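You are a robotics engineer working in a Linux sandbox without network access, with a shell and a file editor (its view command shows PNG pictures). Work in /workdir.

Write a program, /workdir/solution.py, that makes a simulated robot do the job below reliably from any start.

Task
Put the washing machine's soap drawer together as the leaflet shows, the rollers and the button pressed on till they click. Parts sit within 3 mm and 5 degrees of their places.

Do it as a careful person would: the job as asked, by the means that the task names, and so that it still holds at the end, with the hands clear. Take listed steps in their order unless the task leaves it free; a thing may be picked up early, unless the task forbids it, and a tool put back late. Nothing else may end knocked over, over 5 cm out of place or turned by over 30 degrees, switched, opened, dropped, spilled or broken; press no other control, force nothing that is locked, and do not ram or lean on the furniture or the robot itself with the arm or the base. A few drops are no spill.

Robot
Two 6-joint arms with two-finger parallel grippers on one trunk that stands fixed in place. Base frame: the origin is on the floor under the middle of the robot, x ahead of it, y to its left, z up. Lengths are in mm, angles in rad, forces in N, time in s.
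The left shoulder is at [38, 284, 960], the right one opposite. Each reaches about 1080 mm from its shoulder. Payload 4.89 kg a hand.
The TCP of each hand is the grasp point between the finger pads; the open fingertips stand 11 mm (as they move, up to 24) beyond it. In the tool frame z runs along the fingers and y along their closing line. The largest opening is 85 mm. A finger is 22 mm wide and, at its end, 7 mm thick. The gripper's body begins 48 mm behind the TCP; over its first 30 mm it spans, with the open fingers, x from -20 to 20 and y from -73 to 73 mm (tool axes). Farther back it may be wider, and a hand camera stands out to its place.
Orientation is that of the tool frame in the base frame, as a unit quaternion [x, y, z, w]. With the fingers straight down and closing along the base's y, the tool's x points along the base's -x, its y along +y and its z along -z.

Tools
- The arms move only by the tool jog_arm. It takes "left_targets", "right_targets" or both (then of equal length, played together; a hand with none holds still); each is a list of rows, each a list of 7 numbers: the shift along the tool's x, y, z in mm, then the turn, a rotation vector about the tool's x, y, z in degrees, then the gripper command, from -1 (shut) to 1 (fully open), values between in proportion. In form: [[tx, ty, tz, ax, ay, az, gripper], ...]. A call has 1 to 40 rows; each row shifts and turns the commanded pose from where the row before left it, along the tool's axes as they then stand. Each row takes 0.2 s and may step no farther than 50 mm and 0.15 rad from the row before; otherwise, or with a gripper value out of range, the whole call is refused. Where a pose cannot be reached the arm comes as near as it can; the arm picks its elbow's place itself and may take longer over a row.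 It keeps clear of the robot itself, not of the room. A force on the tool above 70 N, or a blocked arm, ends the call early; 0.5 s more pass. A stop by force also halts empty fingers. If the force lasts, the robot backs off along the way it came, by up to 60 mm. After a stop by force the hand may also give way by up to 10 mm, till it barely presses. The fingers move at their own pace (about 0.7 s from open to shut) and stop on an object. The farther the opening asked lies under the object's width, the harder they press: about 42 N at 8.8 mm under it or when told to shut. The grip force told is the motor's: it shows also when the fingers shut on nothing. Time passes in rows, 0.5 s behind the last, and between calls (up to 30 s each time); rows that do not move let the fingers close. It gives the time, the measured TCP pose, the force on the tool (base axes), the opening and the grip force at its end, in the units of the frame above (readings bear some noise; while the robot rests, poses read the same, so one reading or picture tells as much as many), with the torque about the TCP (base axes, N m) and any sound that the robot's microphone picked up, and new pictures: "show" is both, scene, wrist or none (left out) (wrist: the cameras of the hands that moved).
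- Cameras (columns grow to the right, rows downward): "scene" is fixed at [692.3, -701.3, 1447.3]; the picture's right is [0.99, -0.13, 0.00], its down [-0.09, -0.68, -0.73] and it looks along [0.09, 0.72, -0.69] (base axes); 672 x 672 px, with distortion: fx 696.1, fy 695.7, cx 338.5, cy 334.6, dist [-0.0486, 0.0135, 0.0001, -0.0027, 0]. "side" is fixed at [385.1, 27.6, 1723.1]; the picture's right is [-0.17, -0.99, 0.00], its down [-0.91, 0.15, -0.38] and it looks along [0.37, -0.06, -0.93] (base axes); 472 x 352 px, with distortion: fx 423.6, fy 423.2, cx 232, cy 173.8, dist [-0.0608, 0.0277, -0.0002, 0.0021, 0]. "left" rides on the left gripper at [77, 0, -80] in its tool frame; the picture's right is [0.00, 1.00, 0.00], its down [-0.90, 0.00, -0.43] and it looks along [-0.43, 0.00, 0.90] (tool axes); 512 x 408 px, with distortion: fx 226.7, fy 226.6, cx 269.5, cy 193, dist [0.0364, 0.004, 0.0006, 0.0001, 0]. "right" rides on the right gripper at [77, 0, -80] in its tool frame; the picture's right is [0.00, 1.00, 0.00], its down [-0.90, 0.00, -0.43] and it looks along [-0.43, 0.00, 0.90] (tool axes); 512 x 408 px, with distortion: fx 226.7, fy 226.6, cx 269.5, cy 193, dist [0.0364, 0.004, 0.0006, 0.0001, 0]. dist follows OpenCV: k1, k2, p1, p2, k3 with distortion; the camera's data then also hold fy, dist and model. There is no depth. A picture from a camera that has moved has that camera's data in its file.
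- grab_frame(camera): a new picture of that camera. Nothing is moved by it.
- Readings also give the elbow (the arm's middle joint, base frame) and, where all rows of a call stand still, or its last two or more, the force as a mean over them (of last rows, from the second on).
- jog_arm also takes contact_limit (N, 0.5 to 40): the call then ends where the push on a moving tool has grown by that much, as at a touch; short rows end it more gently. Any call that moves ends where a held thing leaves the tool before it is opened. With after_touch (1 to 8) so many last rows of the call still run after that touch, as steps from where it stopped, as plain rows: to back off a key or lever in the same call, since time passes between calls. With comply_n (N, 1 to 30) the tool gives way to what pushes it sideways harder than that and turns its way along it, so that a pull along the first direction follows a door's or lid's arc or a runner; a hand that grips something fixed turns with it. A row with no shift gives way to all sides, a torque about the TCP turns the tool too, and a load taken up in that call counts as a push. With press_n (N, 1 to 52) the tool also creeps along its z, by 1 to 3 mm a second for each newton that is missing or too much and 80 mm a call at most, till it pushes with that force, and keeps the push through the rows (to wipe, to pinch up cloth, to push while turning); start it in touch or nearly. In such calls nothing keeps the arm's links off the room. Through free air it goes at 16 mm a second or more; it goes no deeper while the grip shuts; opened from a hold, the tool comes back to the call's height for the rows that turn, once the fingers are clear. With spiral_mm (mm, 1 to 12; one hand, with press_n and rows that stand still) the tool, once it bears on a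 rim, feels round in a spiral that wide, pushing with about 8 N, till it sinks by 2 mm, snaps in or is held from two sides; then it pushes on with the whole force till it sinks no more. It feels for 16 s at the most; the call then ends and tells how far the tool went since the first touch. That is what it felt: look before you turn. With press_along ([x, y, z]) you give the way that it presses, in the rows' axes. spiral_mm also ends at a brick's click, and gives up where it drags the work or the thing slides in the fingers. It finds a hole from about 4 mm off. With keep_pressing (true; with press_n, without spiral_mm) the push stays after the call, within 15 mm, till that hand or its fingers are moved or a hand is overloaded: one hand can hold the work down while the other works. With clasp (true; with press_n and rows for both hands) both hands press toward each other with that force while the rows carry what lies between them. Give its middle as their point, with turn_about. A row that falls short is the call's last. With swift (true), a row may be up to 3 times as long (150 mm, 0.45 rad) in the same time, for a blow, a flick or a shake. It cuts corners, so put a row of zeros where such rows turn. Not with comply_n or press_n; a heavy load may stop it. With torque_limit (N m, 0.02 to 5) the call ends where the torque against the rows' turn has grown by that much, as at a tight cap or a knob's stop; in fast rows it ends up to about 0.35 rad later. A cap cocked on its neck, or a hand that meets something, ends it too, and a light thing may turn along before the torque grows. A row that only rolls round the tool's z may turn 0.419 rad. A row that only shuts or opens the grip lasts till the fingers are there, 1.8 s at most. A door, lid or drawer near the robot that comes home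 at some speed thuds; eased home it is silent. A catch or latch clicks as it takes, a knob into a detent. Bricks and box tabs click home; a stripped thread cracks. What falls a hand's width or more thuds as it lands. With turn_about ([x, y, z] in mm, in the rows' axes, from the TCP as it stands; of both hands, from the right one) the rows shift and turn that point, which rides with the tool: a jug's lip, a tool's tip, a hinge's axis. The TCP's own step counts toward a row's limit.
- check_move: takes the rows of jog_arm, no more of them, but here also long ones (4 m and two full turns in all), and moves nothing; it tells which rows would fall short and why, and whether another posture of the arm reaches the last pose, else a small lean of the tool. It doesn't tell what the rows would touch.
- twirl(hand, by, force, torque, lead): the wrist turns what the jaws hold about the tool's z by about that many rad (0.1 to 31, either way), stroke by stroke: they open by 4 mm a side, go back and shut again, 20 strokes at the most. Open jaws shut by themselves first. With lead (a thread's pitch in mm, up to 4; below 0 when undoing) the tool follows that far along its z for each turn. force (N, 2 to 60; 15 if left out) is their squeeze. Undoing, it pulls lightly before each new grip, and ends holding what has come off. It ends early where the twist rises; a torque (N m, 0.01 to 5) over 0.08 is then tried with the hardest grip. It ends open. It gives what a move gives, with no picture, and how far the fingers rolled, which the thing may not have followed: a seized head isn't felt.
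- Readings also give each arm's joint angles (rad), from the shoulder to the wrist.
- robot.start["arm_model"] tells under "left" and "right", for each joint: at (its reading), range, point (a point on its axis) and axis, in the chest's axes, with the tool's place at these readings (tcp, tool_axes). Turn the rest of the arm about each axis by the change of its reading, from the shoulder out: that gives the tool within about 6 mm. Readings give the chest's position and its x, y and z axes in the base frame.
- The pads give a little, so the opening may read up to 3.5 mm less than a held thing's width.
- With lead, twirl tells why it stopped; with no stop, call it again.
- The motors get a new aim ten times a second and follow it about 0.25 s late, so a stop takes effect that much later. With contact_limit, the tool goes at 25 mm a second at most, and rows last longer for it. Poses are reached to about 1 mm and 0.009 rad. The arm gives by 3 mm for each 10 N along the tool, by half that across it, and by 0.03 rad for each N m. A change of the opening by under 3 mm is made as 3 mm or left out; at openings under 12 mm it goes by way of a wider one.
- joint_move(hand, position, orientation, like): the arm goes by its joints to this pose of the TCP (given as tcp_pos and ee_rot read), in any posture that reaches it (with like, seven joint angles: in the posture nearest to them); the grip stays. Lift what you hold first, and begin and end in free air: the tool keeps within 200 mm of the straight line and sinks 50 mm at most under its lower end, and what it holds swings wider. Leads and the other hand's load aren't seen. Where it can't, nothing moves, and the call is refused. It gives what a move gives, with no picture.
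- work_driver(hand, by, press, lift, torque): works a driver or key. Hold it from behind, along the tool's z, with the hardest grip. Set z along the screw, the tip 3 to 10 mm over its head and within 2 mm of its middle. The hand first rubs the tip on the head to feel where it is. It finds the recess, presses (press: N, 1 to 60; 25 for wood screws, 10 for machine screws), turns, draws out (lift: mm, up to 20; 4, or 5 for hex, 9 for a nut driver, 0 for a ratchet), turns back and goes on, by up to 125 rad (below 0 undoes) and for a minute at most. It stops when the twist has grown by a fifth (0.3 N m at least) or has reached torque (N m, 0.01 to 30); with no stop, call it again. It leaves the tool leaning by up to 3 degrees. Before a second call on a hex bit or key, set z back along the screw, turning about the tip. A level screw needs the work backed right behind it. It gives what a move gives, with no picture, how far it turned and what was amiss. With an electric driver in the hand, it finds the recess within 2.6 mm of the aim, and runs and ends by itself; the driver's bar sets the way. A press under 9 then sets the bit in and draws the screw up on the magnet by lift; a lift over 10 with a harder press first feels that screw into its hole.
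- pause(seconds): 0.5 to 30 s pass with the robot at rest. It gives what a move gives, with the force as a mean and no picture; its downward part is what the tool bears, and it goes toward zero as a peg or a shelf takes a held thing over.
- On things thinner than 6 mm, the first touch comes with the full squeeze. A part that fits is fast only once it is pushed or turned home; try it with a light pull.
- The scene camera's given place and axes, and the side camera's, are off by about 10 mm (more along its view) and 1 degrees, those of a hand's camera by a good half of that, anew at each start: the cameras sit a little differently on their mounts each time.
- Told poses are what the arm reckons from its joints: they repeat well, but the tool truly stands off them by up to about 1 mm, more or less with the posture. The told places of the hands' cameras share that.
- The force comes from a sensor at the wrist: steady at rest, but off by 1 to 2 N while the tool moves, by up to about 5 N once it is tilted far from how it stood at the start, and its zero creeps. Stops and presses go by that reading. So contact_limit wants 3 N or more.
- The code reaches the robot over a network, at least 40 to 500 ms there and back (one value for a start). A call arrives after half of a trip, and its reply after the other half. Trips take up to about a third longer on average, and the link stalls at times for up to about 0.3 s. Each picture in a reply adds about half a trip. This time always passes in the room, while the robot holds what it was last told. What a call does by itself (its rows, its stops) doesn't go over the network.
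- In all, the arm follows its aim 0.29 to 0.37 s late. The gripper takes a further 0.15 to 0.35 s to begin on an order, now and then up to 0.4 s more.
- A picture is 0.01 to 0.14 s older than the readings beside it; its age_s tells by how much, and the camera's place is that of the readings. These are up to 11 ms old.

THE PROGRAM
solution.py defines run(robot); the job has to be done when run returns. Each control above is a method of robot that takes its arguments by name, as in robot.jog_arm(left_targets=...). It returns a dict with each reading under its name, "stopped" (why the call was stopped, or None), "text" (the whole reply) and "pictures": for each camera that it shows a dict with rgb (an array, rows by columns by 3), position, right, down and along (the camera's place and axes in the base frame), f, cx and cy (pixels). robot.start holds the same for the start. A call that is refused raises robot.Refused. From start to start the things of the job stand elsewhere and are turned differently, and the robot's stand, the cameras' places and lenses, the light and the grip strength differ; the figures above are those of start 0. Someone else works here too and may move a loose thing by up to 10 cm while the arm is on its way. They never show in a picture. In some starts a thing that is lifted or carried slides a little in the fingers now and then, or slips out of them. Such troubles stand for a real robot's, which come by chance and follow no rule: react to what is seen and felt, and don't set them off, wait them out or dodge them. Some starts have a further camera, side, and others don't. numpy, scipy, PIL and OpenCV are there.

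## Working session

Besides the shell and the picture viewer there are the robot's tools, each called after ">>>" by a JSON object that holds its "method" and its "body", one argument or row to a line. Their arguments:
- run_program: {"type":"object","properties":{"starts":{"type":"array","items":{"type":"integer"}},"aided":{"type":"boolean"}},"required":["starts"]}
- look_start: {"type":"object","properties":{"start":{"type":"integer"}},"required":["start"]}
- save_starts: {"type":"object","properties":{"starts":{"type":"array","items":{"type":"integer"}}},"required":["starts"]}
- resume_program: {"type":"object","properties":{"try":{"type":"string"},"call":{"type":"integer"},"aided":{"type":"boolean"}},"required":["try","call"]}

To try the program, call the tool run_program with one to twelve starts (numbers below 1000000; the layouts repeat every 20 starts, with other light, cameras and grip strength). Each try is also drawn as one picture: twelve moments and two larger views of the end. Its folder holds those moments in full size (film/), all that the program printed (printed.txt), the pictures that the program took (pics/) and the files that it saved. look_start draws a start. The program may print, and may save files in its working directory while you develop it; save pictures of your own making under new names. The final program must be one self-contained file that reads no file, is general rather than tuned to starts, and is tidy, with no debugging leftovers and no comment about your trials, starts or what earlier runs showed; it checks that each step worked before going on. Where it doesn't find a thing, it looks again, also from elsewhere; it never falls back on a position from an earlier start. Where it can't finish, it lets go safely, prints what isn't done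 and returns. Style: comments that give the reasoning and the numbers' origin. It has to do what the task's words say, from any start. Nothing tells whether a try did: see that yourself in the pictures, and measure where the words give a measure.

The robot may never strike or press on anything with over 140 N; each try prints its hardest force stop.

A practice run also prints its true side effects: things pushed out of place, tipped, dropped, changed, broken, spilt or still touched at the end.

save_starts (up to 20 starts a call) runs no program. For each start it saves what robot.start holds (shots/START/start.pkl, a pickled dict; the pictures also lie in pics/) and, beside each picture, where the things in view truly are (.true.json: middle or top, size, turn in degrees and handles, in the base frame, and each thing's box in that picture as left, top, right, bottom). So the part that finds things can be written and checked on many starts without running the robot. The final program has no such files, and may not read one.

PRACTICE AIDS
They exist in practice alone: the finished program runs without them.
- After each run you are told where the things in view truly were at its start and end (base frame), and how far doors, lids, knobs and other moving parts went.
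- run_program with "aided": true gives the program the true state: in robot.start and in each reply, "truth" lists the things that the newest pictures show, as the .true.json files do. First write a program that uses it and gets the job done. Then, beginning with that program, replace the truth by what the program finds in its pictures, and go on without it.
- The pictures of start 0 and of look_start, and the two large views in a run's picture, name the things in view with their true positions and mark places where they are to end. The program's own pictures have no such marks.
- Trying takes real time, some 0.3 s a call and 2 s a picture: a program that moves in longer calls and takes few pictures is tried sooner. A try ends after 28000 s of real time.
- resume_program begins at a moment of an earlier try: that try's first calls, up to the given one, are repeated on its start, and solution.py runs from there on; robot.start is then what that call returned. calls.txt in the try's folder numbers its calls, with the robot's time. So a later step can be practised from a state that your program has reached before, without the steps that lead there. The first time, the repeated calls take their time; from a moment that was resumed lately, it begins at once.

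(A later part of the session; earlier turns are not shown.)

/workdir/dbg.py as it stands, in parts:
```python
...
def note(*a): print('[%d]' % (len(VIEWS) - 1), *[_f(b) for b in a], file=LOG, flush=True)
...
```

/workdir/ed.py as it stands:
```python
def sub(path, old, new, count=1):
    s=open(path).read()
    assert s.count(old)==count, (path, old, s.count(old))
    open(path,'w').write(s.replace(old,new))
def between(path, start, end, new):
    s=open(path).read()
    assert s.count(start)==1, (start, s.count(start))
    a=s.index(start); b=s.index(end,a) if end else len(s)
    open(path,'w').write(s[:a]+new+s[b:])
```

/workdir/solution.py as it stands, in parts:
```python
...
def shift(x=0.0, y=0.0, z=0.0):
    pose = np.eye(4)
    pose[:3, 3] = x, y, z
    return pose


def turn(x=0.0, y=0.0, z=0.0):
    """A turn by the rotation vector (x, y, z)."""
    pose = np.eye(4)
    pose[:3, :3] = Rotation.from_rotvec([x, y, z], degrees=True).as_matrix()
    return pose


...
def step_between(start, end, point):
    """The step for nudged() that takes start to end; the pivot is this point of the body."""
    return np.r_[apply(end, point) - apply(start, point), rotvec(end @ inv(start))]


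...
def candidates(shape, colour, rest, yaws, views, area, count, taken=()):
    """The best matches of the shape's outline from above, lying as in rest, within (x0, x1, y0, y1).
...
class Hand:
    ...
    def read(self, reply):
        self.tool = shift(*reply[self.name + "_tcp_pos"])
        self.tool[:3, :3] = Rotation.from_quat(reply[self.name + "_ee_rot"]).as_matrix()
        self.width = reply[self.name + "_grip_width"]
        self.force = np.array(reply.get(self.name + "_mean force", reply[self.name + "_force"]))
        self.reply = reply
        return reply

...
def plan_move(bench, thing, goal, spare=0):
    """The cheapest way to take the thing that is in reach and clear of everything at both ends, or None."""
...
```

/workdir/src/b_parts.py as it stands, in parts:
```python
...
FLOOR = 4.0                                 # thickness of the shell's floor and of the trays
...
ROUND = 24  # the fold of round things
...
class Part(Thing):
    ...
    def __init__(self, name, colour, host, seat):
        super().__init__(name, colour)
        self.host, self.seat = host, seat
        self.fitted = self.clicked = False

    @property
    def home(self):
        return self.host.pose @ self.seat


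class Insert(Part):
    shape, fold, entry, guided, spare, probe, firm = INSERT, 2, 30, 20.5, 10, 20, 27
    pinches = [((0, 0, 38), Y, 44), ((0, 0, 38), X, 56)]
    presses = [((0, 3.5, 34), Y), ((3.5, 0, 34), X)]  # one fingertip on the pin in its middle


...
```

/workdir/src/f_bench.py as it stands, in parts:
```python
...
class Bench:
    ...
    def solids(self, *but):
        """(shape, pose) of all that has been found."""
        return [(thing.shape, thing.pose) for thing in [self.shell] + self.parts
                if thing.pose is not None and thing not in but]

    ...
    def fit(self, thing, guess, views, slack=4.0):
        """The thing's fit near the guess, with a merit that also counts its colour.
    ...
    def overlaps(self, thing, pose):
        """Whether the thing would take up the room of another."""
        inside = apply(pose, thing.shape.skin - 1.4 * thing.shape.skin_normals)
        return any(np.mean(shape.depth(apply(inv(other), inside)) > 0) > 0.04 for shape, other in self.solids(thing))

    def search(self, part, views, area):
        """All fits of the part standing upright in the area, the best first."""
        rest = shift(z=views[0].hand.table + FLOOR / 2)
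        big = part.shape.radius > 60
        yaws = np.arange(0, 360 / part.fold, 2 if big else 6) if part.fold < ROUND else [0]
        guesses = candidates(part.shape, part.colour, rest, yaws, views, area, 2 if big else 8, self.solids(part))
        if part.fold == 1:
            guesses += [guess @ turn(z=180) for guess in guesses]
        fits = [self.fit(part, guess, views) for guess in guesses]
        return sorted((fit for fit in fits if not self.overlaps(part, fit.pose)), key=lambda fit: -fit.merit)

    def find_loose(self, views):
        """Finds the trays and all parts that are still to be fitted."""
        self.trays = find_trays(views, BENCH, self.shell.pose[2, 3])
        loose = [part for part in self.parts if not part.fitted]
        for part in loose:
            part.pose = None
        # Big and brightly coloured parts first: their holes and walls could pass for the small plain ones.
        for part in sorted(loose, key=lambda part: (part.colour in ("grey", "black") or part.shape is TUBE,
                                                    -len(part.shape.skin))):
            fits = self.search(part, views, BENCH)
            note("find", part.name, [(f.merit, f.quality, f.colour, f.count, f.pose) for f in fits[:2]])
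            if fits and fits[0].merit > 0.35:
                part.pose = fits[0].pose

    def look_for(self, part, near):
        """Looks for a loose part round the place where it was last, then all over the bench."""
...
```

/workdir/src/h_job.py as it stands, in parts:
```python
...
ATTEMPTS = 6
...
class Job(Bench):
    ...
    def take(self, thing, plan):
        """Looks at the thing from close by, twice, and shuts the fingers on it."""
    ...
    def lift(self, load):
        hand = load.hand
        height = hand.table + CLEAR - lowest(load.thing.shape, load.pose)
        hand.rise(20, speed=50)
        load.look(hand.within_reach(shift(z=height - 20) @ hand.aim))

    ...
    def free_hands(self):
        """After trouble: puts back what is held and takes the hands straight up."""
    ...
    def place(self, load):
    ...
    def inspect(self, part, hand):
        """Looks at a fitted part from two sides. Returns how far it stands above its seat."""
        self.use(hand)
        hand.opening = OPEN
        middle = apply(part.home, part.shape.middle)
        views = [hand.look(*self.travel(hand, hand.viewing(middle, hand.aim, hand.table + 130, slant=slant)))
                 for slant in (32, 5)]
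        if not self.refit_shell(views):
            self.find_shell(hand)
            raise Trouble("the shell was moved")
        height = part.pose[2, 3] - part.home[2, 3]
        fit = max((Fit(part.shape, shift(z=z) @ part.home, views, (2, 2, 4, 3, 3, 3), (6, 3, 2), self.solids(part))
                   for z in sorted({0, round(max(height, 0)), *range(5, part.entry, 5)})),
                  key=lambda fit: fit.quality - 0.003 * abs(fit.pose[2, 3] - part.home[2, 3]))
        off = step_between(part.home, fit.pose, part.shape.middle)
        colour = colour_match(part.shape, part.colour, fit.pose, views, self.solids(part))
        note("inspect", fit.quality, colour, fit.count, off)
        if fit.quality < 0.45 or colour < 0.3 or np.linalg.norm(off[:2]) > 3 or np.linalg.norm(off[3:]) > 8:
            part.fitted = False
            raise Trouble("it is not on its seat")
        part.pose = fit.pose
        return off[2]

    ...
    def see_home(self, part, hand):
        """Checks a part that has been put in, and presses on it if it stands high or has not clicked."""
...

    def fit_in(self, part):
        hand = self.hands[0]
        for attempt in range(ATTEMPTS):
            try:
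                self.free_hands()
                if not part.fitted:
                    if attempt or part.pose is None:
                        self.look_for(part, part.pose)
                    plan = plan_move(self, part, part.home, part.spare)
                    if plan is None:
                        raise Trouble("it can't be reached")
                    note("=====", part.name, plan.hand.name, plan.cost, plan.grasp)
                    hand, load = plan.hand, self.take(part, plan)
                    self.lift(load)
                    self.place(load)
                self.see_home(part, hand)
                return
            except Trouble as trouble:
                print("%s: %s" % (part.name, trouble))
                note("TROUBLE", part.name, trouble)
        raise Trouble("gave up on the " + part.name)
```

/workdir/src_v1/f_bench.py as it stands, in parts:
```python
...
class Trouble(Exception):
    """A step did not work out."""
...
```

```bash
cd /workdir && python - <<'EOF'
from ed import *
p='src/f_bench.py'
between(p,'    def search(self, part, views, area):','    def find_loose','''    def search(self, part, views, area):
        """All fits of the part standing upright in the area, the best first."""
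        rest = shift(z=views[0].hand.table + FLOOR / 2)
        big = part.shape.radius > 60
        yaws = np.arange(0, 360 / part.fold, 2 if big else 6) if part.fold < ROUND else [0]
        # Only a part that has been in a hand can have fallen into the shell.
        taken = self.solids(part, self.shell) if part.handled else self.solids(part)
        guesses = candidates(part.shape, part.colour, rest, yaws, views, area, 2 if big else 8, taken)
        if part.fold == 1:
            guesses += [guess @ turn(z=180) for guess in guesses]
        if part.handled:
            guesses += [shift(z=z) @ part.home @ turn(*tilt) for z in range(0, part.entry + 4, 6)
                        for tilt in ((0, 0), (10, 0), (-10, 0), (0, 10), (0, -10))]
        fits = [self.fit(part, guess, views) for guess in guesses]
        return sorted((fit for fit in fits if not self.overlaps(part, fit.pose)), key=lambda fit: -fit.merit)

''')
p='src/b_parts.py'
sub(p,'''        self.fitted = self.clicked = False
''','''        self.handled = self.fitted = self.clicked = self.done = False
''')
sub(p,'''        return self.host.pose @ self.seat
''','''        return self.host.pose @ self.seat

    def is_in_line(self, pose):
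        """Whether in this pose it has entered its seat and needs no more than a push from above."""
        steps = (step_between(self.home @ like, pose, self.shape.middle) for like in self.turns)
        step = min(steps, key=lambda step: abs(step[5]))
        return np.linalg.norm(step[:2]) < 3 and np.linalg.norm(step[3:5]) < 8 and abs(step[5]) < 8 and step[2] < self.guided + 2
''')
p='src/h_job.py'
sub(p,'''        if fit.quality < 0.45 or colour < 0.3 or np.linalg.norm(off[:2]) > 3 or np.linalg.norm(off[3:]) > 8:
''','''        if fit.quality < 0.45 or colour < 0.3 or not part.is_in_line(fit.pose):
''')
between(p,'    def fit_in(self, part):',None,'''    def fit_in(self, part):
        """Puts the part in and sees it home. After trouble it looks how things stand and goes on from there."""
        hand = self.hands[0]
        for attempt in range(ATTEMPTS):
            try:
                self.free_hands()
                if not part.fitted and (attempt or part.pose is None):
                    self.look_for(part, part.pose)
                    part.fitted = part.is_in_line(part.pose)
                if not part.fitted:
                    plan = plan_move(self, part, part.home, part.spare)
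                    if plan is None:
                        raise Trouble("it can't be reached")
                    note("=====", part.name, plan.hand.name, plan.cost, plan.grasp)
                    hand, load = plan.hand, self.take(part, plan)
                    part.handled = True
                    self.lift(load)
                    self.place(load)
                self.see_home(part, hand)
                part.done = True
                return
            except Trouble as trouble:
                print("%s: %s" % (part.name, trouble))
                note("TROUBLE", part.name, trouble)
        raise Trouble("gave up on the " + part.name)

''')
EOF
./mk.sh dbg.py exp6.py && python -c "import ast;ast.parse(open('solution.py').read())"
```

```text
(no output)
```

>>> {"method": "run_program", "body": {
  "starts": [130,112,113,114,115,116,117,119,124,129,138,121],
  "aided": true
}}

```text
start 130: the program ran to its end; ended at 731 s after 335 calls; force stops 0; side effects: none; picture: runs/018_start130/film.png
truly, at the start (base frame, mm): soap drawer shell middle [756.0, -33.0, 765.0], turned 98.0 degrees; blue softener insert middle [874.0, 165.0, 766.0], turned -90.0 degrees; white siphon tube middle [716.0, 165.0, 774.0], turned -90.0 degrees; blue softener cover middle [786.0, 165.0, 750.0], turned -90.0 degrees; pink bleach insert middle [792.0, 371.0, 762.0], turned -143.0 degrees; white siphon tube middle [716.0, 255.0, 774.0], turned -90.0 degrees; pink bleach cover middle [824.0, 245.0, 750.0], turned -42.0 degrees; blue liquid flap middle [787.0, -331.0, 772.0], turned -91.0 degrees; grey prewash comb middle [788.0, -231.0, 772.0], turned -91.0 degrees; white front panel middle [856.0, -281.0, 778.0], turned -91.0 degrees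; black guide roller middle [728.0, -220.0, 751.0], turned -91.0 degrees; black guide roller middle [727.0, -340.0, 751.0], turned -91.0 degrees; orange release button middle [727.0, -280.0, 752.0], turned -91.0 degrees; cup tray middle [800.0, 210.0, 746.0], turned -90.0 degrees; panel tray middle [787.0, -281.0, 749.0], turned -91.0 degrees
truly, at the end (base frame, mm): soap drawer shell middle [758.0, -32.0, 765.0], turned 98.0 degrees; blue softener insert middle [809.0, -26.0, 766.0], turned -82.0 degrees; white siphon tube middle [809.0, -26.0, 780.0], turned -98.0 degrees; blue softener cover middle [809.0, -26.0, 788.0], turned -82.0 degrees; pink bleach insert middle [724.0, -38.0, 766.0], turned 98.0 degrees; white siphon tube middle [724.0, -37.0, 780.0], turned -110.0 degrees; pink bleach cover middle [724.0, -38.0, 788.0], turned -82.0 degrees; blue liquid flap middle [734.0, -87.0, 772.0], turned -82.0 degrees; grey prewash comb middle [769.0, 20.0, 772.0], turned -82.0 degrees; white front panel middle [871.0, -16.0, 774.0], turned 98.0 degrees; black guide roller middle [680.0, -137.0, 770.0], turned -172.0 degrees; black guide roller middle [653.0, 45.0, 770.0], turned 8.0 degrees; orange release button middle [669.0, -45.0, 784.0], turned -83.0 degrees; panel tray middle [787.0, -281.0, 749.0], turned -91.0 degrees
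comb: it is not where it was
real 1277 cpu 111 views 132

start 112: the program ran to its end; ended at 694 s after 321 calls; force stops 0; side effects: none; picture: runs/018_start112/film.png
truly, at the start (base frame, mm): soap drawer shell middle [729.0, 17.0, 765.0], turned -91.0 degrees; blue softener insert middle [814.0, 219.0, 766.0], turned -86.0 degrees; white siphon tube middle [656.0, 208.0, 774.0], turned -86.0 degrees; blue softener cover middle [726.0, 213.0, 750.0], turned -86.0 degrees; pink bleach insert middle [807.0, 309.0, 766.0], turned -86.0 degrees; white siphon tube middle [650.0, 298.0, 774.0], turned -86.0 degrees; pink bleach cover middle [731.0, 322.0, 750.0], turned -4.0 degrees; blue liquid flap middle [759.0, -283.0, 772.0], turned -82.0 degrees; grey prewash comb middle [746.0, -184.0, 772.0], turned -82.0 degrees; white front panel middle [821.0, -225.0, 778.0], turned -82.0 degrees; black guide roller middle [685.0, -182.0, 751.0], turned -82.0 degrees; black guide roller middle [701.0, -301.0, 751.0], turned -82.0 degrees; orange release button middle [693.0, -242.0, 752.0], turned -82.0 degrees; cup tray middle [737.0, 259.0, 746.0], turned -86.0 degrees; panel tray middle [753.0, -234.0, 749.0], turned -82.0 degrees
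truly, at the end (base frame, mm): soap drawer shell middle [730.0, 19.0, 765.0], turned -90.0 degrees; blue softener insert middle [681.0, 19.0, 766.0], turned -91.0 degrees; white siphon tube middle [681.0, 19.0, 780.0], turned -101.0 degrees; blue softener cover middle [680.0, 19.0, 788.0], turned -91.0 degrees; pink bleach insert middle [767.0, 18.0, 766.0], turned -90.0 degrees; white siphon tube middle [767.0, 18.0, 780.0], turned -97.0 degrees; pink bleach cover middle [767.0, 18.0, 788.0], turned -91.0 degrees; blue liquid flap middle [763.0, 70.0, 772.0], turned -91.0 degrees; grey prewash comb middle [712.0, -31.0, 772.0], turned -90.0 degrees; white front panel middle [617.0, 21.0, 774.0], turned -90.0 degrees; black guide roller middle [824.0, 111.0, 770.0], turned -143.0 degrees; black guide roller middle [822.0, -73.0, 770.0], turned -173.0 degrees; orange release button middle [820.0, 19.0, 784.0], turned -85.0 degrees; cup tray middle [737.0, 259.0, 746.0], turned -86.0 degrees; panel tray middle [753.0, -234.0, 749.0], turned -82.0 degrees
real 1268 cpu 94 views 116

start 113: the program ran to its end; ended at 724 s after 329 calls; force stops 0; side effects: none; picture: runs/018_start113/film.png
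truly, at the start (base frame, mm): soap drawer shell middle [760.0, -42.0, 765.0], turned -92.0 degrees; blue softener insert middle [794.0, 145.0, 766.0], turned -102.0 degrees; white siphon tube middle [640.0, 178.0, 774.0], turned -102.0 degrees; blue softener cover middle [708.0, 164.0, 750.0], turned -102.0 degrees; pink bleach insert middle [823.0, 371.0, 762.0], turned -17.0 degrees; white siphon tube middle [659.0, 266.0, 774.0], turned -102.0 degrees; pink bleach cover middle [711.0, 356.0, 747.0], turned 94.0 degrees; blue liquid flap middle [783.0, -331.0, 772.0], turned -88.0 degrees; grey prewash comb middle [779.0, -231.0, 772.0], turned -88.0 degrees; white front panel middle [850.0, -278.0, 778.0], turned -88.0 degrees; black guide roller middle [719.0, -223.0, 751.0], turned -88.0 degrees; black guide roller middle [724.0, -343.0, 751.0], turned -88.0 degrees; orange release button middle [721.0, -283.0, 752.0], turned -88.0 degrees; panel tray middle [781.0, -281.0, 749.0], turned -88.0 degrees; cup tray middle [732.0, 205.0, 746.0], turned -102.0 degrees
truly, at the end (base frame, mm): soap drawer shell middle [762.0, -39.0, 765.0], turned -92.0 degrees; blue softener insert middle [713.0, -37.0, 766.0], turned -92.0 degrees; white siphon tube middle [799.0, -42.0, 780.0], turned -121.0 degrees; blue softener cover middle [713.0, -38.0, 788.0], turned -92.0 degrees; pink bleach insert middle [799.0, -41.0, 766.0], turned -92.0 degrees; white siphon tube middle [713.0, -38.0, 780.0], turned -134.0 degrees; pink bleach cover middle [799.0, -41.0, 788.0], turned 88.0 degrees; blue liquid flap middle [796.0, 10.0, 772.0], turned -92.0 degrees; grey prewash comb middle [742.0, -89.0, 772.0], turned -92.0 degrees; white front panel middle [649.0, -34.0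, 774.0], turned -92.0 degrees; black guide roller middle [859.0, 49.0, 770.0], turned -136.0 degrees; black guide roller middle [851.0, -135.0, 770.0], turned 178.0 degrees; orange release button middle [852.0, -43.0, 784.0], turned -82.0 degrees; panel tray middle [781.0, -281.0, 749.0], turned -88.0 degrees; cup tray middle [732.0, 205.0, 746.0], turned -102.0 degrees
button: it is not where it was
real 1289 cpu 98 views 122

start 114: the program ran to its end; ended at 796 s after 357 calls; force stops 0; side effects: none; picture: runs/018_start114/film.png
truly, at the start (base frame, mm): soap drawer shell middle [799.0, 72.0, 765.0], turned -83.0 degrees; blue softener insert middle [874.0, 265.0, 766.0], turned -90.0 degrees; white siphon tube middle [716.0, 265.0, 774.0], turned -90.0 degrees; blue softener cover middle [786.0, 265.0, 750.0], turned -90.0 degrees; pink bleach insert middle [874.0, 355.0, 766.0], turned -90.0 degrees; white siphon tube middle [716.0, 355.0, 774.0], turned -90.0 degrees; pink bleach cover middle [774.0, 478.0, 747.0], turned -159.0 degrees; blue liquid flap middle [766.0, -229.0, 772.0], turned -94.0 degrees; grey prewash comb middle [773.0, -130.0, 772.0], turned -94.0 degrees; white front panel middle [838.0, -184.0, 778.0], turned -94.0 degrees; black guide roller middle [714.0, -116.0, 751.0], turned -94.0 degrees; black guide roller middle [706.0, -235.0, 751.0], turned -94.0 degrees; orange release button middle [710.0, -175.0, 752.0], turned -94.0 degrees; panel tray middle [770.0, -180.0, 749.0], turned -94.0 degrees; cup tray middle [800.0, 310.0, 746.0], turned -90.0 degrees
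truly, at the end (base frame, mm): soap drawer shell middle [760.0, 71.0, 765.0], turned -84.0 degrees; blue softener insert middle [711.0, 65.0, 766.0], turned -84.0 degrees; white siphon tube middle [712.0, 65.0, 780.0], turned -117.0 degrees; blue softener cover middle [711.0, 65.0, 788.0], turned -84.0 degrees; pink bleach insert middle [796.0, 75.0, 766.0], turned -84.0 degrees; white siphon tube middle [797.0, 74.0, 780.0], turned -112.0 degrees; pink bleach cover middle [797.0, 74.0, 788.0], turned 96.0 degrees; blue liquid flap middle [786.0, 125.0, 772.0], turned -84.0 degrees; grey prewash comb middle [747.0, 19.0, 772.0], turned -84.0 degrees; white front panel middle [647.0, 58.0, 774.0], turned -84.0 degrees; black guide roller middle [842.0, 172.0, 770.0], turned -147.0 degrees; black guide roller middle [862.0, -11.0, 770.0], turned 1.0 degrees; orange release button middle [849.0, 80.0, 784.0], turned -58.0 degrees; cup tray middle [800.0, 310.0, 746.0], turned -90.0 degrees
truly, parts that move: teal welcome box inner wall turns from 90 (shut) to 0 (open) degrees: -0 at the start, -0 to -0 on the way, -0 at the end
real 1394 cpu 110 views 127

start 115: the program ran to its end; ended at 814 s after 353 calls; force stops 0; side effects: none; picture: runs/018_start115/film.png
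truly, at the start (base frame, mm): soap drawer shell middle [806.0, 119.0, 765.0], turned -90.0 degrees; blue softener insert middle [824.0, 315.0, 766.0], turned -90.0 degrees; white siphon tube middle [666.0, 315.0, 774.0], turned -90.0 degrees; blue softener cover middle [736.0, 315.0, 750.0], turned -90.0 degrees; pink bleach insert middle [724.0, 395.0, 766.0], turned 71.0 degrees; white siphon tube middle [666.0, 405.0, 774.0], turned -90.0 degrees; pink bleach cover middle [883.0, 520.0, 747.0], turned -51.0 degrees; blue liquid flap middle [747.0, -173.0, 772.0], turned -87.0 degrees; grey prewash comb middle [743.0, -73.0, 772.0], turned -87.0 degrees; white front panel middle [813.0, -120.0, 778.0], turned -87.0 degrees; black guide roller middle [682.0, -66.0, 751.0], turned -87.0 degrees; black guide roller middle [688.0, -186.0, 751.0], turned -87.0 degrees; orange release button middle [685.0, -126.0, 752.0], turned -87.0 degrees; panel tray middle [745.0, -123.0, 749.0], turned -87.0 degrees; cup tray middle [750.0, 360.0, 746.0], turned -90.0 degrees
truly, at the end (base frame, mm): soap drawer shell middle [768.0, 119.0, 765.0], turned -90.0 degrees; blue softener insert middle [719.0, 119.0, 766.0], turned -90.0 degrees; white siphon tube middle [806.0, 118.0, 780.0], turned -102.0 degrees; blue softener cover middle [720.0, 119.0, 788.0], turned -90.0 degrees; pink bleach insert middle [805.0, 118.0, 766.0], turned 90.0 degrees; white siphon tube middle [720.0, 119.0, 780.0], turned -119.0 degrees; pink bleach cover middle [805.0, 118.0, 788.0], turned -90.0 degrees; blue liquid flap middle [801.0, 169.0, 772.0], turned -90.0 degrees; grey prewash comb middle [750.0, 69.0, 772.0], turned -90.0 degrees; white front panel middle [655.0, 119.0, 774.0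], turned -90.0 degrees; black guide roller middle [861.0, 26.0, 770.0], turned -147.0 degrees; black guide roller middle [862.0, 210.0, 770.0], turned -149.0 degrees; orange release button middle [858.0, 118.0, 784.0], turned -59.0 degrees; cup tray middle [750.0, 360.0, 746.0], turned -90.0 degrees
real 1397 cpu 105 views 121

start 116: the program ran to its end; ended at 700 s after 315 calls; force stops 0; side effects: none; picture: runs/018_start116/film.png
truly, at the start (base frame, mm): soap drawer shell middle [794.0, 122.0, 765.0], turned -92.0 degrees; blue softener insert middle [824.0, 315.0, 766.0], turned -90.0 degrees; white siphon tube middle [666.0, 315.0, 774.0], turned -90.0 degrees; blue softener cover middle [736.0, 315.0, 750.0], turned -90.0 degrees; pink bleach insert middle [788.0, 395.0, 766.0], turned 119.0 degrees; white siphon tube middle [666.0, 405.0, 774.0], turned -90.0 degrees; pink bleach cover middle [698.0, 515.0, 747.0], turned -12.0 degrees; blue liquid flap middle [746.0, -180.0, 772.0], turned -84.0 degrees; grey prewash comb middle [735.0, -81.0, 772.0], turned -84.0 degrees; white front panel middle [809.0, -123.0, 778.0], turned -84.0 degrees; black guide roller middle [675.0, -77.0, 751.0], turned -84.0 degrees; black guide roller middle [687.0, -196.0, 751.0], turned -84.0 degrees; orange release button middle [681.0, -137.0, 752.0], turned -84.0 degrees; cup tray middle [750.0, 360.0, 746.0], turned -90.0 degrees; panel tray middle [740.0, -131.0, 749.0], turned -84.0 degrees
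truly, at the end (base frame, mm): soap drawer shell middle [793.0, 121.0, 765.0], turned -92.0 degrees; blue softener insert middle [744.0, 123.0, 766.0], turned -92.0 degrees; white siphon tube middle [743.0, 123.0, 780.0], turned -109.0 degrees; blue softener cover middle [743.0, 123.0, 788.0], turned -92.0 degrees; pink bleach insert middle [830.0, 120.0, 766.0], turned 88.0 degrees; white siphon tube middle [830.0, 120.0, 780.0], turned -119.0 degrees; pink bleach cover middle [830.0, 119.0, 788.0], turned -92.0 degrees; blue liquid flap middle [826.0, 171.0, 772.0], turned -92.0 degrees; grey prewash comb middle [773.0, 71.0, 772.0], turned -92.0 degrees; white front panel middle [679.0, 126.0, 774.0], turned -92.0 degrees; black guide roller middle [889.0, 210.0, 770.0], turned 35.0 degrees; black guide roller middle [883.0, 26.0, 770.0], turned -13.0 degrees; orange release button middle [883.0, 118.0, 784.0], turned -56.0 degrees; cup tray middle [750.0, 360.0, 746.0], turned -90.0 degrees
real 1261 cpu 100 views 116

start 117: the program ran to its end; ended at 675 s after 319 calls; force stops 0; side effects: none; picture: runs/018_start117/film.png
truly, at the start (base frame, mm): soap drawer shell middle [753.0, 28.0, 765.0], turned -84.0 degrees; blue softener insert middle [824.0, 215.0, 766.0], turned -90.0 degrees; white siphon tube middle [666.0, 215.0, 774.0], turned -90.0 degrees; blue softener cover middle [736.0, 215.0, 750.0], turned -90.0 degrees; pink bleach insert middle [894.0, 413.0, 762.0], turned -64.0 degrees; white siphon tube middle [666.0, 305.0, 774.0], turned -90.0 degrees; pink bleach cover middle [736.0, 305.0, 750.0], turned -90.0 degrees; blue liquid flap middle [734.0, -282.0, 772.0], turned -94.0 degrees; grey prewash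 comb middle [741.0, -182.0, 772.0], turned -94.0 degrees; white front panel middle [806.0, -237.0, 778.0], turned -94.0 degrees; black guide roller middle [681.0, -168.0, 751.0], turned -94.0 degrees; black guide roller middle [673.0, -288.0, 751.0], turned -94.0 degrees; orange release button middle [677.0, -228.0, 752.0], turned -94.0 degrees; cup tray middle [750.0, 260.0, 746.0], turned -90.0 degrees; panel tray middle [737.0, -232.0, 749.0], turned -94.0 degrees
truly, at the end (base frame, mm): soap drawer shell middle [754.0, 27.0, 765.0], turned -84.0 degrees; blue softener insert middle [705.0, 21.0, 766.0], turned -84.0 degrees; white siphon tube middle [705.0, 21.0, 780.0], turned -117.0 degrees; blue softener cover middle [705.0, 21.0, 788.0], turned -84.0 degrees; pink bleach insert middle [791.0, 30.0, 766.0], turned -84.0 degrees; white siphon tube middle [791.0, 30.0, 780.0], turned -116.0 degrees; pink bleach cover middle [791.0, 29.0, 788.0], turned -85.0 degrees; blue liquid flap middle [781.0, 80.0, 772.0], turned -84.0 degrees; grey prewash comb middle [741.0, -25.0, 772.0], turned -84.0 degrees; white front panel middle [641.0, 16.0, 774.0], turned -84.0 degrees; black guide roller middle [837.0, 128.0, 770.0], turned -147.0 degrees; black guide roller middle [856.0, -55.0, 770.0], turned 1.0 degrees; orange release button middle [844.0, 36.0, 784.0], turned -73.0 degrees; cup tray middle [750.0, 260.0, 746.0], turned -90.0 degrees; panel tray middle [737.0, -232.0, 749.0], turned -94.0 degrees
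real 1203 cpu 93 views 116

start 119: the program ran to its end; ended at 752 s after 385 calls; force stops 0; side effects: none; picture: runs/018_start119/film.png
truly, at the start (base frame, mm): soap drawer shell middle [843.0, -38.0, 765.0], turned -88.0 degrees; blue softener insert middle [851.0, 167.0, 766.0], turned -84.0 degrees; white siphon tube middle [694.0, 150.0, 774.0], turned -84.0 degrees; blue softener cover middle [764.0, 157.0, 750.0], turned -84.0 degrees; pink bleach insert middle [842.0, 256.0, 766.0], turned -84.0 degrees; white siphon tube middle [685.0, 239.0, 774.0], turned -84.0 degrees; pink bleach cover middle [754.0, 247.0, 750.0], turned -84.0 degrees; blue liquid flap middle [777.0, -333.0, 772.0], turned -83.0 degrees; grey prewash comb middle [766.0, -234.0, 772.0], turned -83.0 degrees; white front panel middle [840.0, -276.0, 778.0], turned -83.0 degrees; black guide roller middle [705.0, -231.0, 751.0], turned -83.0 degrees; black guide roller middle [719.0, -350.0, 751.0], turned -83.0 degrees; orange release button middle [712.0, -290.0, 752.0], turned -83.0 degrees; cup tray middle [773.0, 204.0, 746.0], turned -84.0 degrees; panel tray middle [772.0, -283.0, 749.0], turned -83.0 degrees
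truly, at the end (base frame, mm): soap drawer shell middle [804.0, -36.0, 765.0], turned -87.0 degrees; blue softener insert middle [755.0, -39.0, 766.0], turned -87.0 degrees; white siphon tube middle [841.0, -35.0, 780.0], turned -109.0 degrees; blue softener cover middle [755.0, -39.0, 788.0], turned -87.0 degrees; pink bleach insert middle [841.0, -35.0, 766.0], turned -87.0 degrees; white siphon tube middle [756.0, -39.0, 780.0], turned -106.0 degrees; pink bleach cover middle [841.0, -35.0, 789.0], turned -87.0 degrees; blue liquid flap middle [834.0, 16.0, 772.0], turned -87.0 degrees; grey prewash comb middle [789.0, -87.0, 772.0], turned -87.0 degrees; white front panel middle [691.0, -42.0, 774.0], turned -87.0 degrees; black guide roller middle [902.0, -123.0, 770.0], turned 6.0 degrees; black guide roller middle [892.0, 61.0, 770.0], turned -127.0 degrees; orange release button middle [894.0, -31.0, 784.0], turned -67.0 degrees; panel tray middle [772.0, -283.0, 749.0], turned -83.0 degrees; cup tray middle [773.0, 204.0, 746.0], turned -84.0 degrees
real 1358 cpu 113 views 130

start 124: the program ran to its end; ended at 635 s after 323 calls; force stops 0; side effects: none; picture: runs/018_start124/film.png
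truly, at the start (base frame, mm): soap drawer shell middle [749.0, 65.0, 765.0], turned 80.0 degrees; blue softener insert middle [874.0, 265.0, 766.0], turned -90.0 degrees; white siphon tube middle [716.0, 265.0, 774.0], turned -90.0 degrees; blue softener cover middle [786.0, 265.0, 750.0], turned -90.0 degrees; pink bleach insert middle [789.0, 463.0, 762.0], turned 123.0 degrees; white siphon tube middle [716.0, 355.0, 774.0], turned -90.0 degrees; pink bleach cover middle [786.0, 355.0, 750.0], turned -90.0 degrees; blue liquid flap middle [800.0, -230.0, 772.0], turned -90.0 degrees; grey prewash comb middle [800.0, -130.0, 772.0], turned -90.0 degrees; white front panel middle [869.0, -180.0, 778.0], turned -90.0 degrees; black guide roller middle [740.0, -120.0, 751.0], turned -90.0 degrees; black guide roller middle [740.0, -240.0, 751.0], turned -90.0 degrees; orange release button middle [740.0, -180.0, 752.0], turned -90.0 degrees; cup tray middle [800.0, 310.0, 746.0], turned -90.0 degrees; panel tray middle [800.0, -180.0, 749.0], turned -90.0 degrees
truly, at the end (base frame, mm): soap drawer shell middle [750.0, 67.0, 765.0], turned 80.0 degrees; blue softener insert middle [800.0, 58.0, 766.0], turned -100.0 degrees; white siphon tube middle [716.0, 73.0, 780.0], turned -124.0 degrees; blue softener cover middle [800.0, 58.0, 788.0], turned -100.0 degrees; pink bleach insert middle [716.0, 73.0, 766.0], turned 80.0 degrees; white siphon tube middle [801.0, 58.0, 780.0], turned -96.0 degrees; pink bleach cover middle [715.0, 73.0, 788.0], turned -100.0 degrees; blue liquid flap middle [710.0, 24.0, 772.0], turned -100.0 degrees; grey prewash comb middle [777.0, 114.0, 772.0], turned -100.0 degrees; white front panel middle [863.0, 47.0, 774.0],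 turned 80.0 degrees; black guide roller middle [643.0, -7.0, 770.0], turned -26.0 degrees; black guide roller middle [675.0, 174.0, 770.0], turned -10.0 degrees; orange release button middle [662.0, 83.0, 784.0], turned -118.0 degrees; cup tray middle [800.0, 310.0, 746.0], turned -90.0 degrees
real 1205 cpu 93 views 118

start 129: the program ran to its end; ended at 568 s after 230 calls; force stops 0; side effects: none; picture: runs/018_start129/film.png
truly, at the start (base frame, mm): soap drawer shell middle [853.0, -31.0, 765.0], turned -95.0 degrees; blue softener insert middle [894.0, 166.0, 766.0], turned -97.0 degrees; white siphon tube middle [737.0, 184.0, 774.0], turned -97.0 degrees; blue softener cover middle [807.0, 176.0, 750.0], turned -97.0 degrees; pink bleach insert middle [887.0, 262.0, 766.0], turned -116.0 degrees; white siphon tube middle [748.0, 274.0, 774.0], turned -97.0 degrees; pink bleach cover middle [830.0, 348.0, 749.0], turned -78.0 degrees; blue liquid flap middle [878.0, -330.0, 772.0], turned -88.0 degrees; grey prewash comb middle [874.0, -230.0, 772.0], turned -88.0 degrees; white front panel middle [945.0, -277.0, 778.0], turned -88.0 degrees; black guide roller middle [814.0, -223.0, 751.0], turned -88.0 degrees; black guide roller middle [819.0, -343.0, 751.0], turned -88.0 degrees; orange release button middle [816.0, -283.0, 752.0], turned -88.0 degrees; cup tray middle [826.0, 219.0, 746.0], turned -97.0 degrees; panel tray middle [876.0, -280.0, 749.0], turned -88.0 degrees
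truly, at the end (base frame, mm): soap drawer shell middle [813.0, -31.0, 765.0], turned -95.0 degrees; blue softener insert middle [763.0, -27.0, 766.0], turned -95.0 degrees; white siphon tube middle [850.0, -35.0, 780.0], turned -133.0 degrees; blue softener cover middle [763.0, -28.0, 788.0], turned -95.0 degrees; pink bleach insert middle [849.0, -35.0, 766.0], turned -95.0 degrees; white siphon tube middle [764.0, -28.0, 780.0], turned -118.0 degrees; pink bleach cover middle [849.0, -35.0, 788.0], turned -95.0 degrees; blue liquid flap middle [849.0, 17.0, 772.0], turned -95.0 degrees; grey prewash comb middle [791.0, -80.0, 772.0], turned -95.0 degrees; white front panel middle [945.0, -277.0, 778.0], turned -88.0 degrees; black guide roller middle [814.0, -223.0, 751.0], turned -88.0 degrees; black guide roller middle [819.0, -343.0, 751.0], turned -88.0 degrees; orange release button middle [816.0, -283.0, 752.0], turned -88.0 degrees
truly, parts that move: teal welcome box inner wall turns from 90 (shut) to 0 (open) degrees: -0 at the start, -0 to -0 on the way, -0 at the end
left roller: it can't be reached
left roller: it can't be reached
left roller: it can't be reached
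left roller: it can't be reached
left roller: it can't be reached
left roller: it can't be reached
TROUBLE gave up on the left roller
real 1021 cpu 116 views 102

start 138: the program ran to its end; ended at 664 s after 326 calls; force stops 0; side effects: none; picture: runs/018_start138/film.png
truly, at the start (base frame, mm): soap drawer shell middle [838.0, -26.0, 765.0], turned -96.0 degrees; blue softener insert middle [924.0, 165.0, 766.0], turned -90.0 degrees; white siphon tube middle [766.0, 165.0, 774.0], turned -90.0 degrees; blue softener cover middle [836.0, 165.0, 750.0], turned -90.0 degrees; pink bleach insert middle [867.0, 255.0, 766.0], turned -118.0 degrees; white siphon tube middle [766.0, 255.0, 774.0], turned -90.0 degrees; pink bleach cover middle [861.0, 382.0, 747.0], turned 109.0 degrees; blue liquid flap middle [825.0, -327.0, 772.0], turned -88.0 degrees; grey prewash comb middle [821.0, -227.0, 772.0], turned -88.0 degrees; white front panel middle [891.0, -274.0, 778.0], turned -88.0 degrees; black guide roller middle [760.0, -220.0, 751.0], turned -88.0 degrees; black guide roller middle [765.0, -340.0, 751.0], turned -88.0 degrees; orange release button middle [763.0, -280.0, 752.0], turned -88.0 degrees; panel tray middle [823.0, -277.0, 749.0], turned -88.0 degrees; cup tray middle [850.0, 210.0, 746.0], turned -90.0 degrees
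truly, at the end (base frame, mm): soap drawer shell middle [800.0, -24.0, 765.0], turned -95.0 degrees; blue softener insert middle [750.0, -20.0, 766.0], turned -95.0 degrees; white siphon tube middle [836.0, -28.0, 780.0], turned -107.0 degrees; blue softener cover middle [751.0, -20.0, 788.0], turned -96.0 degrees; pink bleach insert middle [836.0, -28.0, 766.0], turned -95.0 degrees; white siphon tube middle [751.0, -20.0, 780.0], turned -107.0 degrees; pink bleach cover middle [836.0, -28.0, 788.0], turned 85.0 degrees; blue liquid flap middle [837.0, 24.0, 772.0], turned -95.0 degrees; grey prewash comb middle [777.0, -72.0, 772.0], turned -95.0 degrees; white front panel middle [686.0, -13.0, 774.0], turned -95.0 degrees; black guide roller middle [884.0, -124.0, 770.0], turned 179.0 degrees; black guide roller middle [900.0, 60.0, 770.0], turned -140.0 degrees; orange release button middle [889.0, -32.0, 784.0], turned -78.0 degrees; panel tray middle [823.0, -277.0, 749.0], turned -88.0 degrees
real 1206 cpu 105 views 120

start 121: the program ran to its end; ended at 666 s after 332 calls; force stops 0; side effects: none; picture: runs/018_start121/film.png
truly, at the start (base frame, mm): soap drawer shell middle [695.0, 21.0, 765.0], turned -179.0 degrees; blue softener insert middle [824.0, 215.0, 766.0], turned -90.0 degrees; white siphon tube middle [666.0, 215.0, 774.0], turned -90.0 degrees; blue softener cover middle [736.0, 215.0, 750.0], turned -90.0 degrees; pink bleach insert middle [686.0, 407.0, 762.0], turned 83.0 degrees; white siphon tube middle [666.0, 305.0, 774.0], turned -90.0 degrees; pink bleach cover middle [795.0, 314.0, 750.0], turned 165.0 degrees; blue liquid flap middle [751.0, -281.0, 772.0], turned -94.0 degrees; grey prewash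 comb middle [758.0, -181.0, 772.0], turned -94.0 degrees; white front panel middle [823.0, -236.0, 778.0], turned -94.0 degrees; black guide roller middle [698.0, -167.0, 751.0], turned -94.0 degrees; black guide roller middle [691.0, -287.0, 751.0], turned -94.0 degrees; orange release button middle [694.0, -227.0, 752.0], turned -94.0 degrees; panel tray middle [754.0, -231.0, 749.0], turned -94.0 degrees; cup tray middle [750.0, 260.0, 746.0], turned -90.0 degrees
truly, at the end (base frame, mm): soap drawer shell middle [694.0, 19.0, 765.0], turned -179.0 degrees; blue softener insert middle [694.0, 69.0, 766.0], turned 1.0 degrees; white siphon tube middle [695.0, 68.0, 780.0], turned -99.0 degrees; blue softener cover middle [695.0, 68.0, 788.0], turned -179.0 degrees; pink bleach insert middle [695.0, -18.0, 766.0], turned 1.0 degrees; white siphon tube middle [695.0, -18.0, 780.0], turned -96.0 degrees; pink bleach cover middle [696.0, -18.0, 788.0], turned -179.0 degrees; blue liquid flap middle [745.0, -13.0, 772.0], turned 1.0 degrees; grey prewash comb middle [644.0, 36.0, 772.0], turned 1.0 degrees; white front panel middle [693.0, 133.0, 774.0], turned -179.0 degrees; black guide roller middle [787.0, -73.0, 770.0], turned -108.0 degrees; black guide roller middle [603.0, -75.0, 770.0], turned -94.0 degrees; orange release button middle [695.0, -71.0, 784.0], turned 0.0 degrees; cup tray middle [750.0, 260.0, 746.0], turned -90.0 degrees; panel tray middle [754.0, -231.0, 749.0], turned -94.0 degrees
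pink cover: it is not where it was
real 1219 cpu 93 views 123
```

```bash
cd /workdir; grep -v "   push" runs/018_start129/log.txt | cut -c1-190 | sed -n '/calib left/,/checkpoint.*pink insert/p;/checkpoint.*left roller/,$p' | head -70; for r in runs/018*; do echo == $r $(grep -c "on a rim" $r/log.txt) rims; grep -E "SLID|met |TROUBLE" $r/log.txt | head -3; done
```

```text
[12] calib left [0.2  0.32 0.38 0.32 0.25 0.15 0.13 0.24 0.12] <852.72 -31.57 739.92 yaw -4.74 rv [0. 0.]> <-3.76 -0.03 -3.19 yaw 0.01 rv [ 0.06 -0.09]>
[25] calib right [0.04 0.24 0.06 0.52 0.18 0.2  0.3  0.39 0.15] <852.50 -31.32 739.50 yaw -4.76 rv [0. 0.]> <-0.70 -1.67 -13.61 yaw -0.17 rv [-0.14 -0.13]>
[25] find pink insert ((0.94 0.94 0.95 1684 <887.39 262.42 744.08 yaw 154.65 rv [ 0.01 -0.02]>) (0.50 0.51 0.83 1607 <884.01 253.25 743.94 yaw 152.04 rv [-8.63  3.03]>))
[25] find blue insert ((0.89 0.89 0.96 1955 <894.15 165.83 744.11 yaw 173.44 rv [-0.   -0.01]>) (0.41 0.44 0.79 1967 <884.70 166.86 744.14 yaw -5.56 rv [-0.  0.]>))
[25] find panel ((0.76 0.85 0.88 634 <944.44 -277.41 743.82 yaw 2.23 rv [ 0.01 -0.01]>) (0.61 0.69 0.82 631 <944.74 -268.33 743.07 yaw 2.23 rv [-0.   -0.01]>))
[25] find flap ((0.85 0.85 0.76 680 <878.09 -330.55 743.02 yaw 2.70 rv [-0.  0.]>) (0.76 0.76 0.62 661 <873.73 -331.27 743.05 yaw 177.41 rv [-1.09  4.61]>))
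[25] find pink cover ((0.86 0.86 0.81 715 <830.80 346.62 742.78 yaw 11.88 rv [-8.99 -2.05]>) (0.44 0.47 0.70 735 <838.72 343.10 741.18 yaw 102.62 rv [-4.25 -0.54]>))
[25] find blue cover ((0.91 0.91 0.97 892 <806.75 176.28 743.71 yaw 173.27 rv [-0.  0.]>) (0.41 0.47 0.76 892 <819.81 174.71 743.62 yaw 173.10 rv [-0.  0.]>))
[25] find button ((0.73 0.73 0.89 431 <815.98 -282.33 744.33 yaw 0.60 rv [-0. -0.]>) (0.73 0.73 0.89 431 <815.96 -282.34 744.35 yaw 2.48 rv [-0. -0.]>))
[25] find comb ((0.78 0.81 0.74 828 <874.10 -230.48 743.18 yaw 2.63 rv [-0.    0.01]>) (0.22 0.29 0.81 593 <648.78 9.95 741.43 yaw 178.50 rv [-0. -0.]>))
[25] find tube in the pink insert ((0.73 0.80 0.99 680 <737.25 184.44 744.32 yaw -0.81 rv [-0.01  0.01]>) (0.71 0.77 0.99 556 <747.69 273.96 744.35 yaw 1.82 rv [0. 0.]>))
[25] find tube in the blue insert ((0.71 0.77 0.99 556 <747.69 273.96 744.35 yaw 1.82 rv [0. 0.]>) (0.31 0.38 0.53 479 <713.91 303.16 744.51 yaw -0.15 rv [-0.21  3.53]>))
[25] find left roller ((0.73 0.74 0.98 431 <818.27 -342.83 743.55 yaw -0.70 rv [-0. -0.]>) (0.72 0.73 0.97 448 <813.58 -222.88 744.06 yaw 0.32 rv [-0. -0.]>))
[25] find right roller ((0.72 0.73 0.97 448 <813.58 -222.88 744.06 yaw 0.32 rv [-0. -0.]>) (0.23 0.34 0.44 212 <845.22 322.46 739.49 yaw -0.41 rv [-0. -0.]>))
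[25] checkpoint 28 draw
[25] reach (None 4.79 3.57)
[25] draw 25.95 <812.50 -31.32 739.50 yaw -4.76 rv [0. 0.]> 1.16
[26] confirm 0.63 0.95 727 <852.47 -31.38 739.33 yaw -4.79 rv [-0.    0.01]>
[27] confirm 0.57 0.98 521 <852.51 -31.46 739.42 yaw -4.80 rv [-0.01  0.01]>
[27] gripped 4.00 [0.39 0.16 0.04] [ 0.21 -0.39  0.06 -0.06  0.07  0.01]
[30] find shell ((0.94 871 <812.79 -31.49 739.46 yaw -4.86 rv [-0.03 -0.02]>) (0.93 797 <812.97 -31.63 739.20 yaw -4.90 rv [-0.13  0.02]>) (0.94 862 <813.00 -31.89 739.26 yaw -4.86 rv [-0.03
[30] shell 0.93 2530 [-0.08  0.23  0.17  0.03  0.1  -0.02]
[30] checkpoint 40 pink insert
[86] checkpoint 214 left roller
[86] TROUBLE left roller it can't be reached
[89] look for left roller ((0.75 0.77 1.00 262 <818.86 -342.51 742.37 yaw -0.19 rv [-0. -0.]>) (0.30 0.54 0.32 258 <869.59 -241.79 740.52 yaw -0.59 rv [-11.24  11.02]>))
[89] TROUBLE left roller it can't be reached
[92] look for left roller ((0.78 0.81 1.00 254 <818.57 -342.65 742.58 yaw -0.73 rv [ 0. -0.]>) (0.34 0.55 0.35 254 <868.97 -240.70 739.91 yaw 0.19 rv [-6.98 18.7 ]>))
[92] TROUBLE left roller it can't be reached
[95] look for left roller ((0.79 0.80 1.00 254 <818.94 -342.55 741.75 yaw -0.91 rv [-0. -0.]>) (0.63 0.64 0.89 272 <814.22 -344.61 742.87 yaw 0.62 rv [-8.54 14.26]>))
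[95] TROUBLE left roller it can't be reached
[98] look for left roller ((0.81 0.82 1.00 256 <818.73 -342.71 742.11 yaw -0.88 rv [-0. -0.]>) (0.33 0.58 0.32 256 <869.84 -240.21 738.63 yaw -0.65 rv [-7.02 17.79]>))
[98] TROUBLE left roller it can't be reached
[101] look for left roller ((0.78 0.80 1.00 252 <818.74 -342.48 742.15 yaw -1.46 rv [-0. -0.]>) (0.31 0.44 0.40 266 <870.31 -238.66 740.13 yaw -0.10 rv [-1.16 13.86]>))
[101] TROUBLE left roller it can't be reached
== runs/018_start112 0 rims
== runs/018_start113 2 rims
[99] TROUBLE button it is not where it was
== runs/018_start114 0 rims
== runs/018_start115 0 rims
== runs/018_start116 0 rims
== runs/018_start117 0 rims
== runs/018_start119 6 rims
[92] SLID
== runs/018_start121 1 rims
[58] TROUBLE pink cover it is not where it was
== runs/018_start124 1 rims
== runs/018_start129 0 rims
[86] TROUBLE left roller it can't be reached
[89] TROUBLE left roller it can't be reached
[92] TROUBLE left roller it can't be reached
== runs/018_start130 1 rims
[71] TROUBLE comb it is not where it was
== runs/018_start138 1 rims
```

```bash
cd /workdir && cat > chk.py <<'EOF'
import pickle,sys,glob,numpy as np
seat={'blue softener insert':[(-50,0,766)],'pink bleach insert':[(36.5,0,766)],'white siphon tube':[(-50,0,780),(36.5,0,780)],'blue softener cover':[(-50,0,788.5)],'pink bleach cover':[(36.5,0,788.5)],
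'blue liquid flap':[(32,50.4,772)],'grey prewash comb':[(-18,-50.4,772)],'white front panel':[(-114,0,774)],'black guide roller':[(93,92,769.6),(93,-92,769.6)],'orange release button':[(90,0,784)]}
for r in sorted(glob.glob(f'runs/{sys.argv[1]}*')):
    D=pickle.load(open(r+'/D.pkl','rb'));T=D['views'][-1]['truth']
    if not T: continue
    sh=[t for t in T if 'shell' in t['name']]
    if not sh: print(r,'no shell');continue
    sh=sh[0];a=np.radians(sh['yaw']+90)
    if D.get('shell') is not None: a=np.arctan2(D['shell'][1,0],D['shell'][0,0])
    R=np.array([[np.cos(a),np.sin(a)],[-np.sin(a),np.cos(a)]]);s=''
    for t in T:
        if t['name'] in seat:
            p=np.r_[R@(np.array(t['centre'][:2])-sh['centre'][:2]),t['centre'][2]]
            e=min((p-np.array(q) for q in seat[t['name']]),key=np.linalg.norm)
            s+=' %s%.1f/%d'%(''.join(w[0] for w in t['name'].split()),np.linalg.norm(e),t['tilt'])
    print(r[5:],s)
EOF
python chk.py 018
```

```text
018_start112  bsi1.1/0 wst1.1/0 bsc0.7/0 pbi0.9/0 wst0.9/0 pbc1.0/0 blf1.0/0 gpc0.5/0 wfp1.4/0 bgr0.9/0 bgr0.9/0 orb0.8/0
018_start113  bsi1.0/0 wst1.6/0 bsc1.5/0 pbi0.7/0 wst1.4/0 pbc0.9/0 blf0.1/0 gpc0.4/0 wfp1.0/0 bgr0.5/0 bgr0.5/0 orb0.4/0
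018_start114  bsi0.9/0 wst1.8/0 bsc1.0/0 pbi0.3/0 wst1.2/0 pbc1.3/0 blf0.6/0 gpc0.6/0 wfp0.7/0 bgr0.8/0 bgr0.8/0 orb0.9/0
018_start115  bsi1.0/0 wst1.7/0 bsc2.1/0 pbi1.0/0 wst2.0/0 pbc1.1/0 blf0.8/0 gpc0.4/0 wfp1.1/0 bgr0.8/0 bgr0.9/0 orb0.6/0
018_start116  bsi1.0/0 wst0.2/0 bsc0.5/0 pbi0.6/0 wst0.6/0 pbc1.0/0 blf1.2/0 gpc0.3/0 wfp0.8/1 bgr0.7/0 bgr0.7/0 orb0.3/0
018_start117  bsi1.3/0 wst1.3/0 bsc1.4/0 pbi0.9/0 wst0.9/0 pbc1.8/0 blf0.4/0 gpc0.1/0 wfp0.5/0 bgr0.6/0 bgr0.6/0 orb0.4/0
018_start119  bsi1.1/0 wst1.0/0 bsc1.2/0 pbi1.0/0 wst2.0/0 pbc1.1/0 blf0.5/0 gpc0.5/0 wfp0.9/0 bgr0.7/0 bgr0.7/0 orb0.6/0
018_start121  bsi0.8/0 wst2.1/0 bsc2.1/0 pbi0.7/0 wst0.7/0 pbc1.6/0 blf0.8/0 gpc0.7/0 wfp0.8/1 bgr0.8/0 bgr0.8/0 orb0.4/0
018_start124  bsi0.8/0 wst2.0/0 bsc0.9/0 pbi2.0/0 wst1.8/0 pbc1.2/0 blf1.0/0 gpc0.7/0 wfp0.8/1 bgr0.9/0 bgr0.4/0 orb0.6/0
018_start129  bsi0.3/0 wst1.1/0 bsc1.4/0 pbi1.0/0 wst1.5/0 pbc1.1/0 blf0.6/0 gpc0.4/0 wfp354.6/0 bgr126.1/0 bgr227.3/0 orb261.2/0
018_start130  bsi2.0/0 wst2.0/0 bsc2.0/0 pbi2.2/0 wst2.1/0 pbc2.3/0 blf0.6/0 gpc0.7/0 wfp0.5/0 bgr1.0/0 bgr0.8/0 orb0.1/0
018_start138  bsi0.4/0 wst0.9/0 bsc1.0/0 pbi0.9/0 wst0.9/0 pbc1.0/0 blf0.9/0 gpc0.9/0 wfp1.2/0 bgr0.8/0 bgr0.9/0 orb0.7/0
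```

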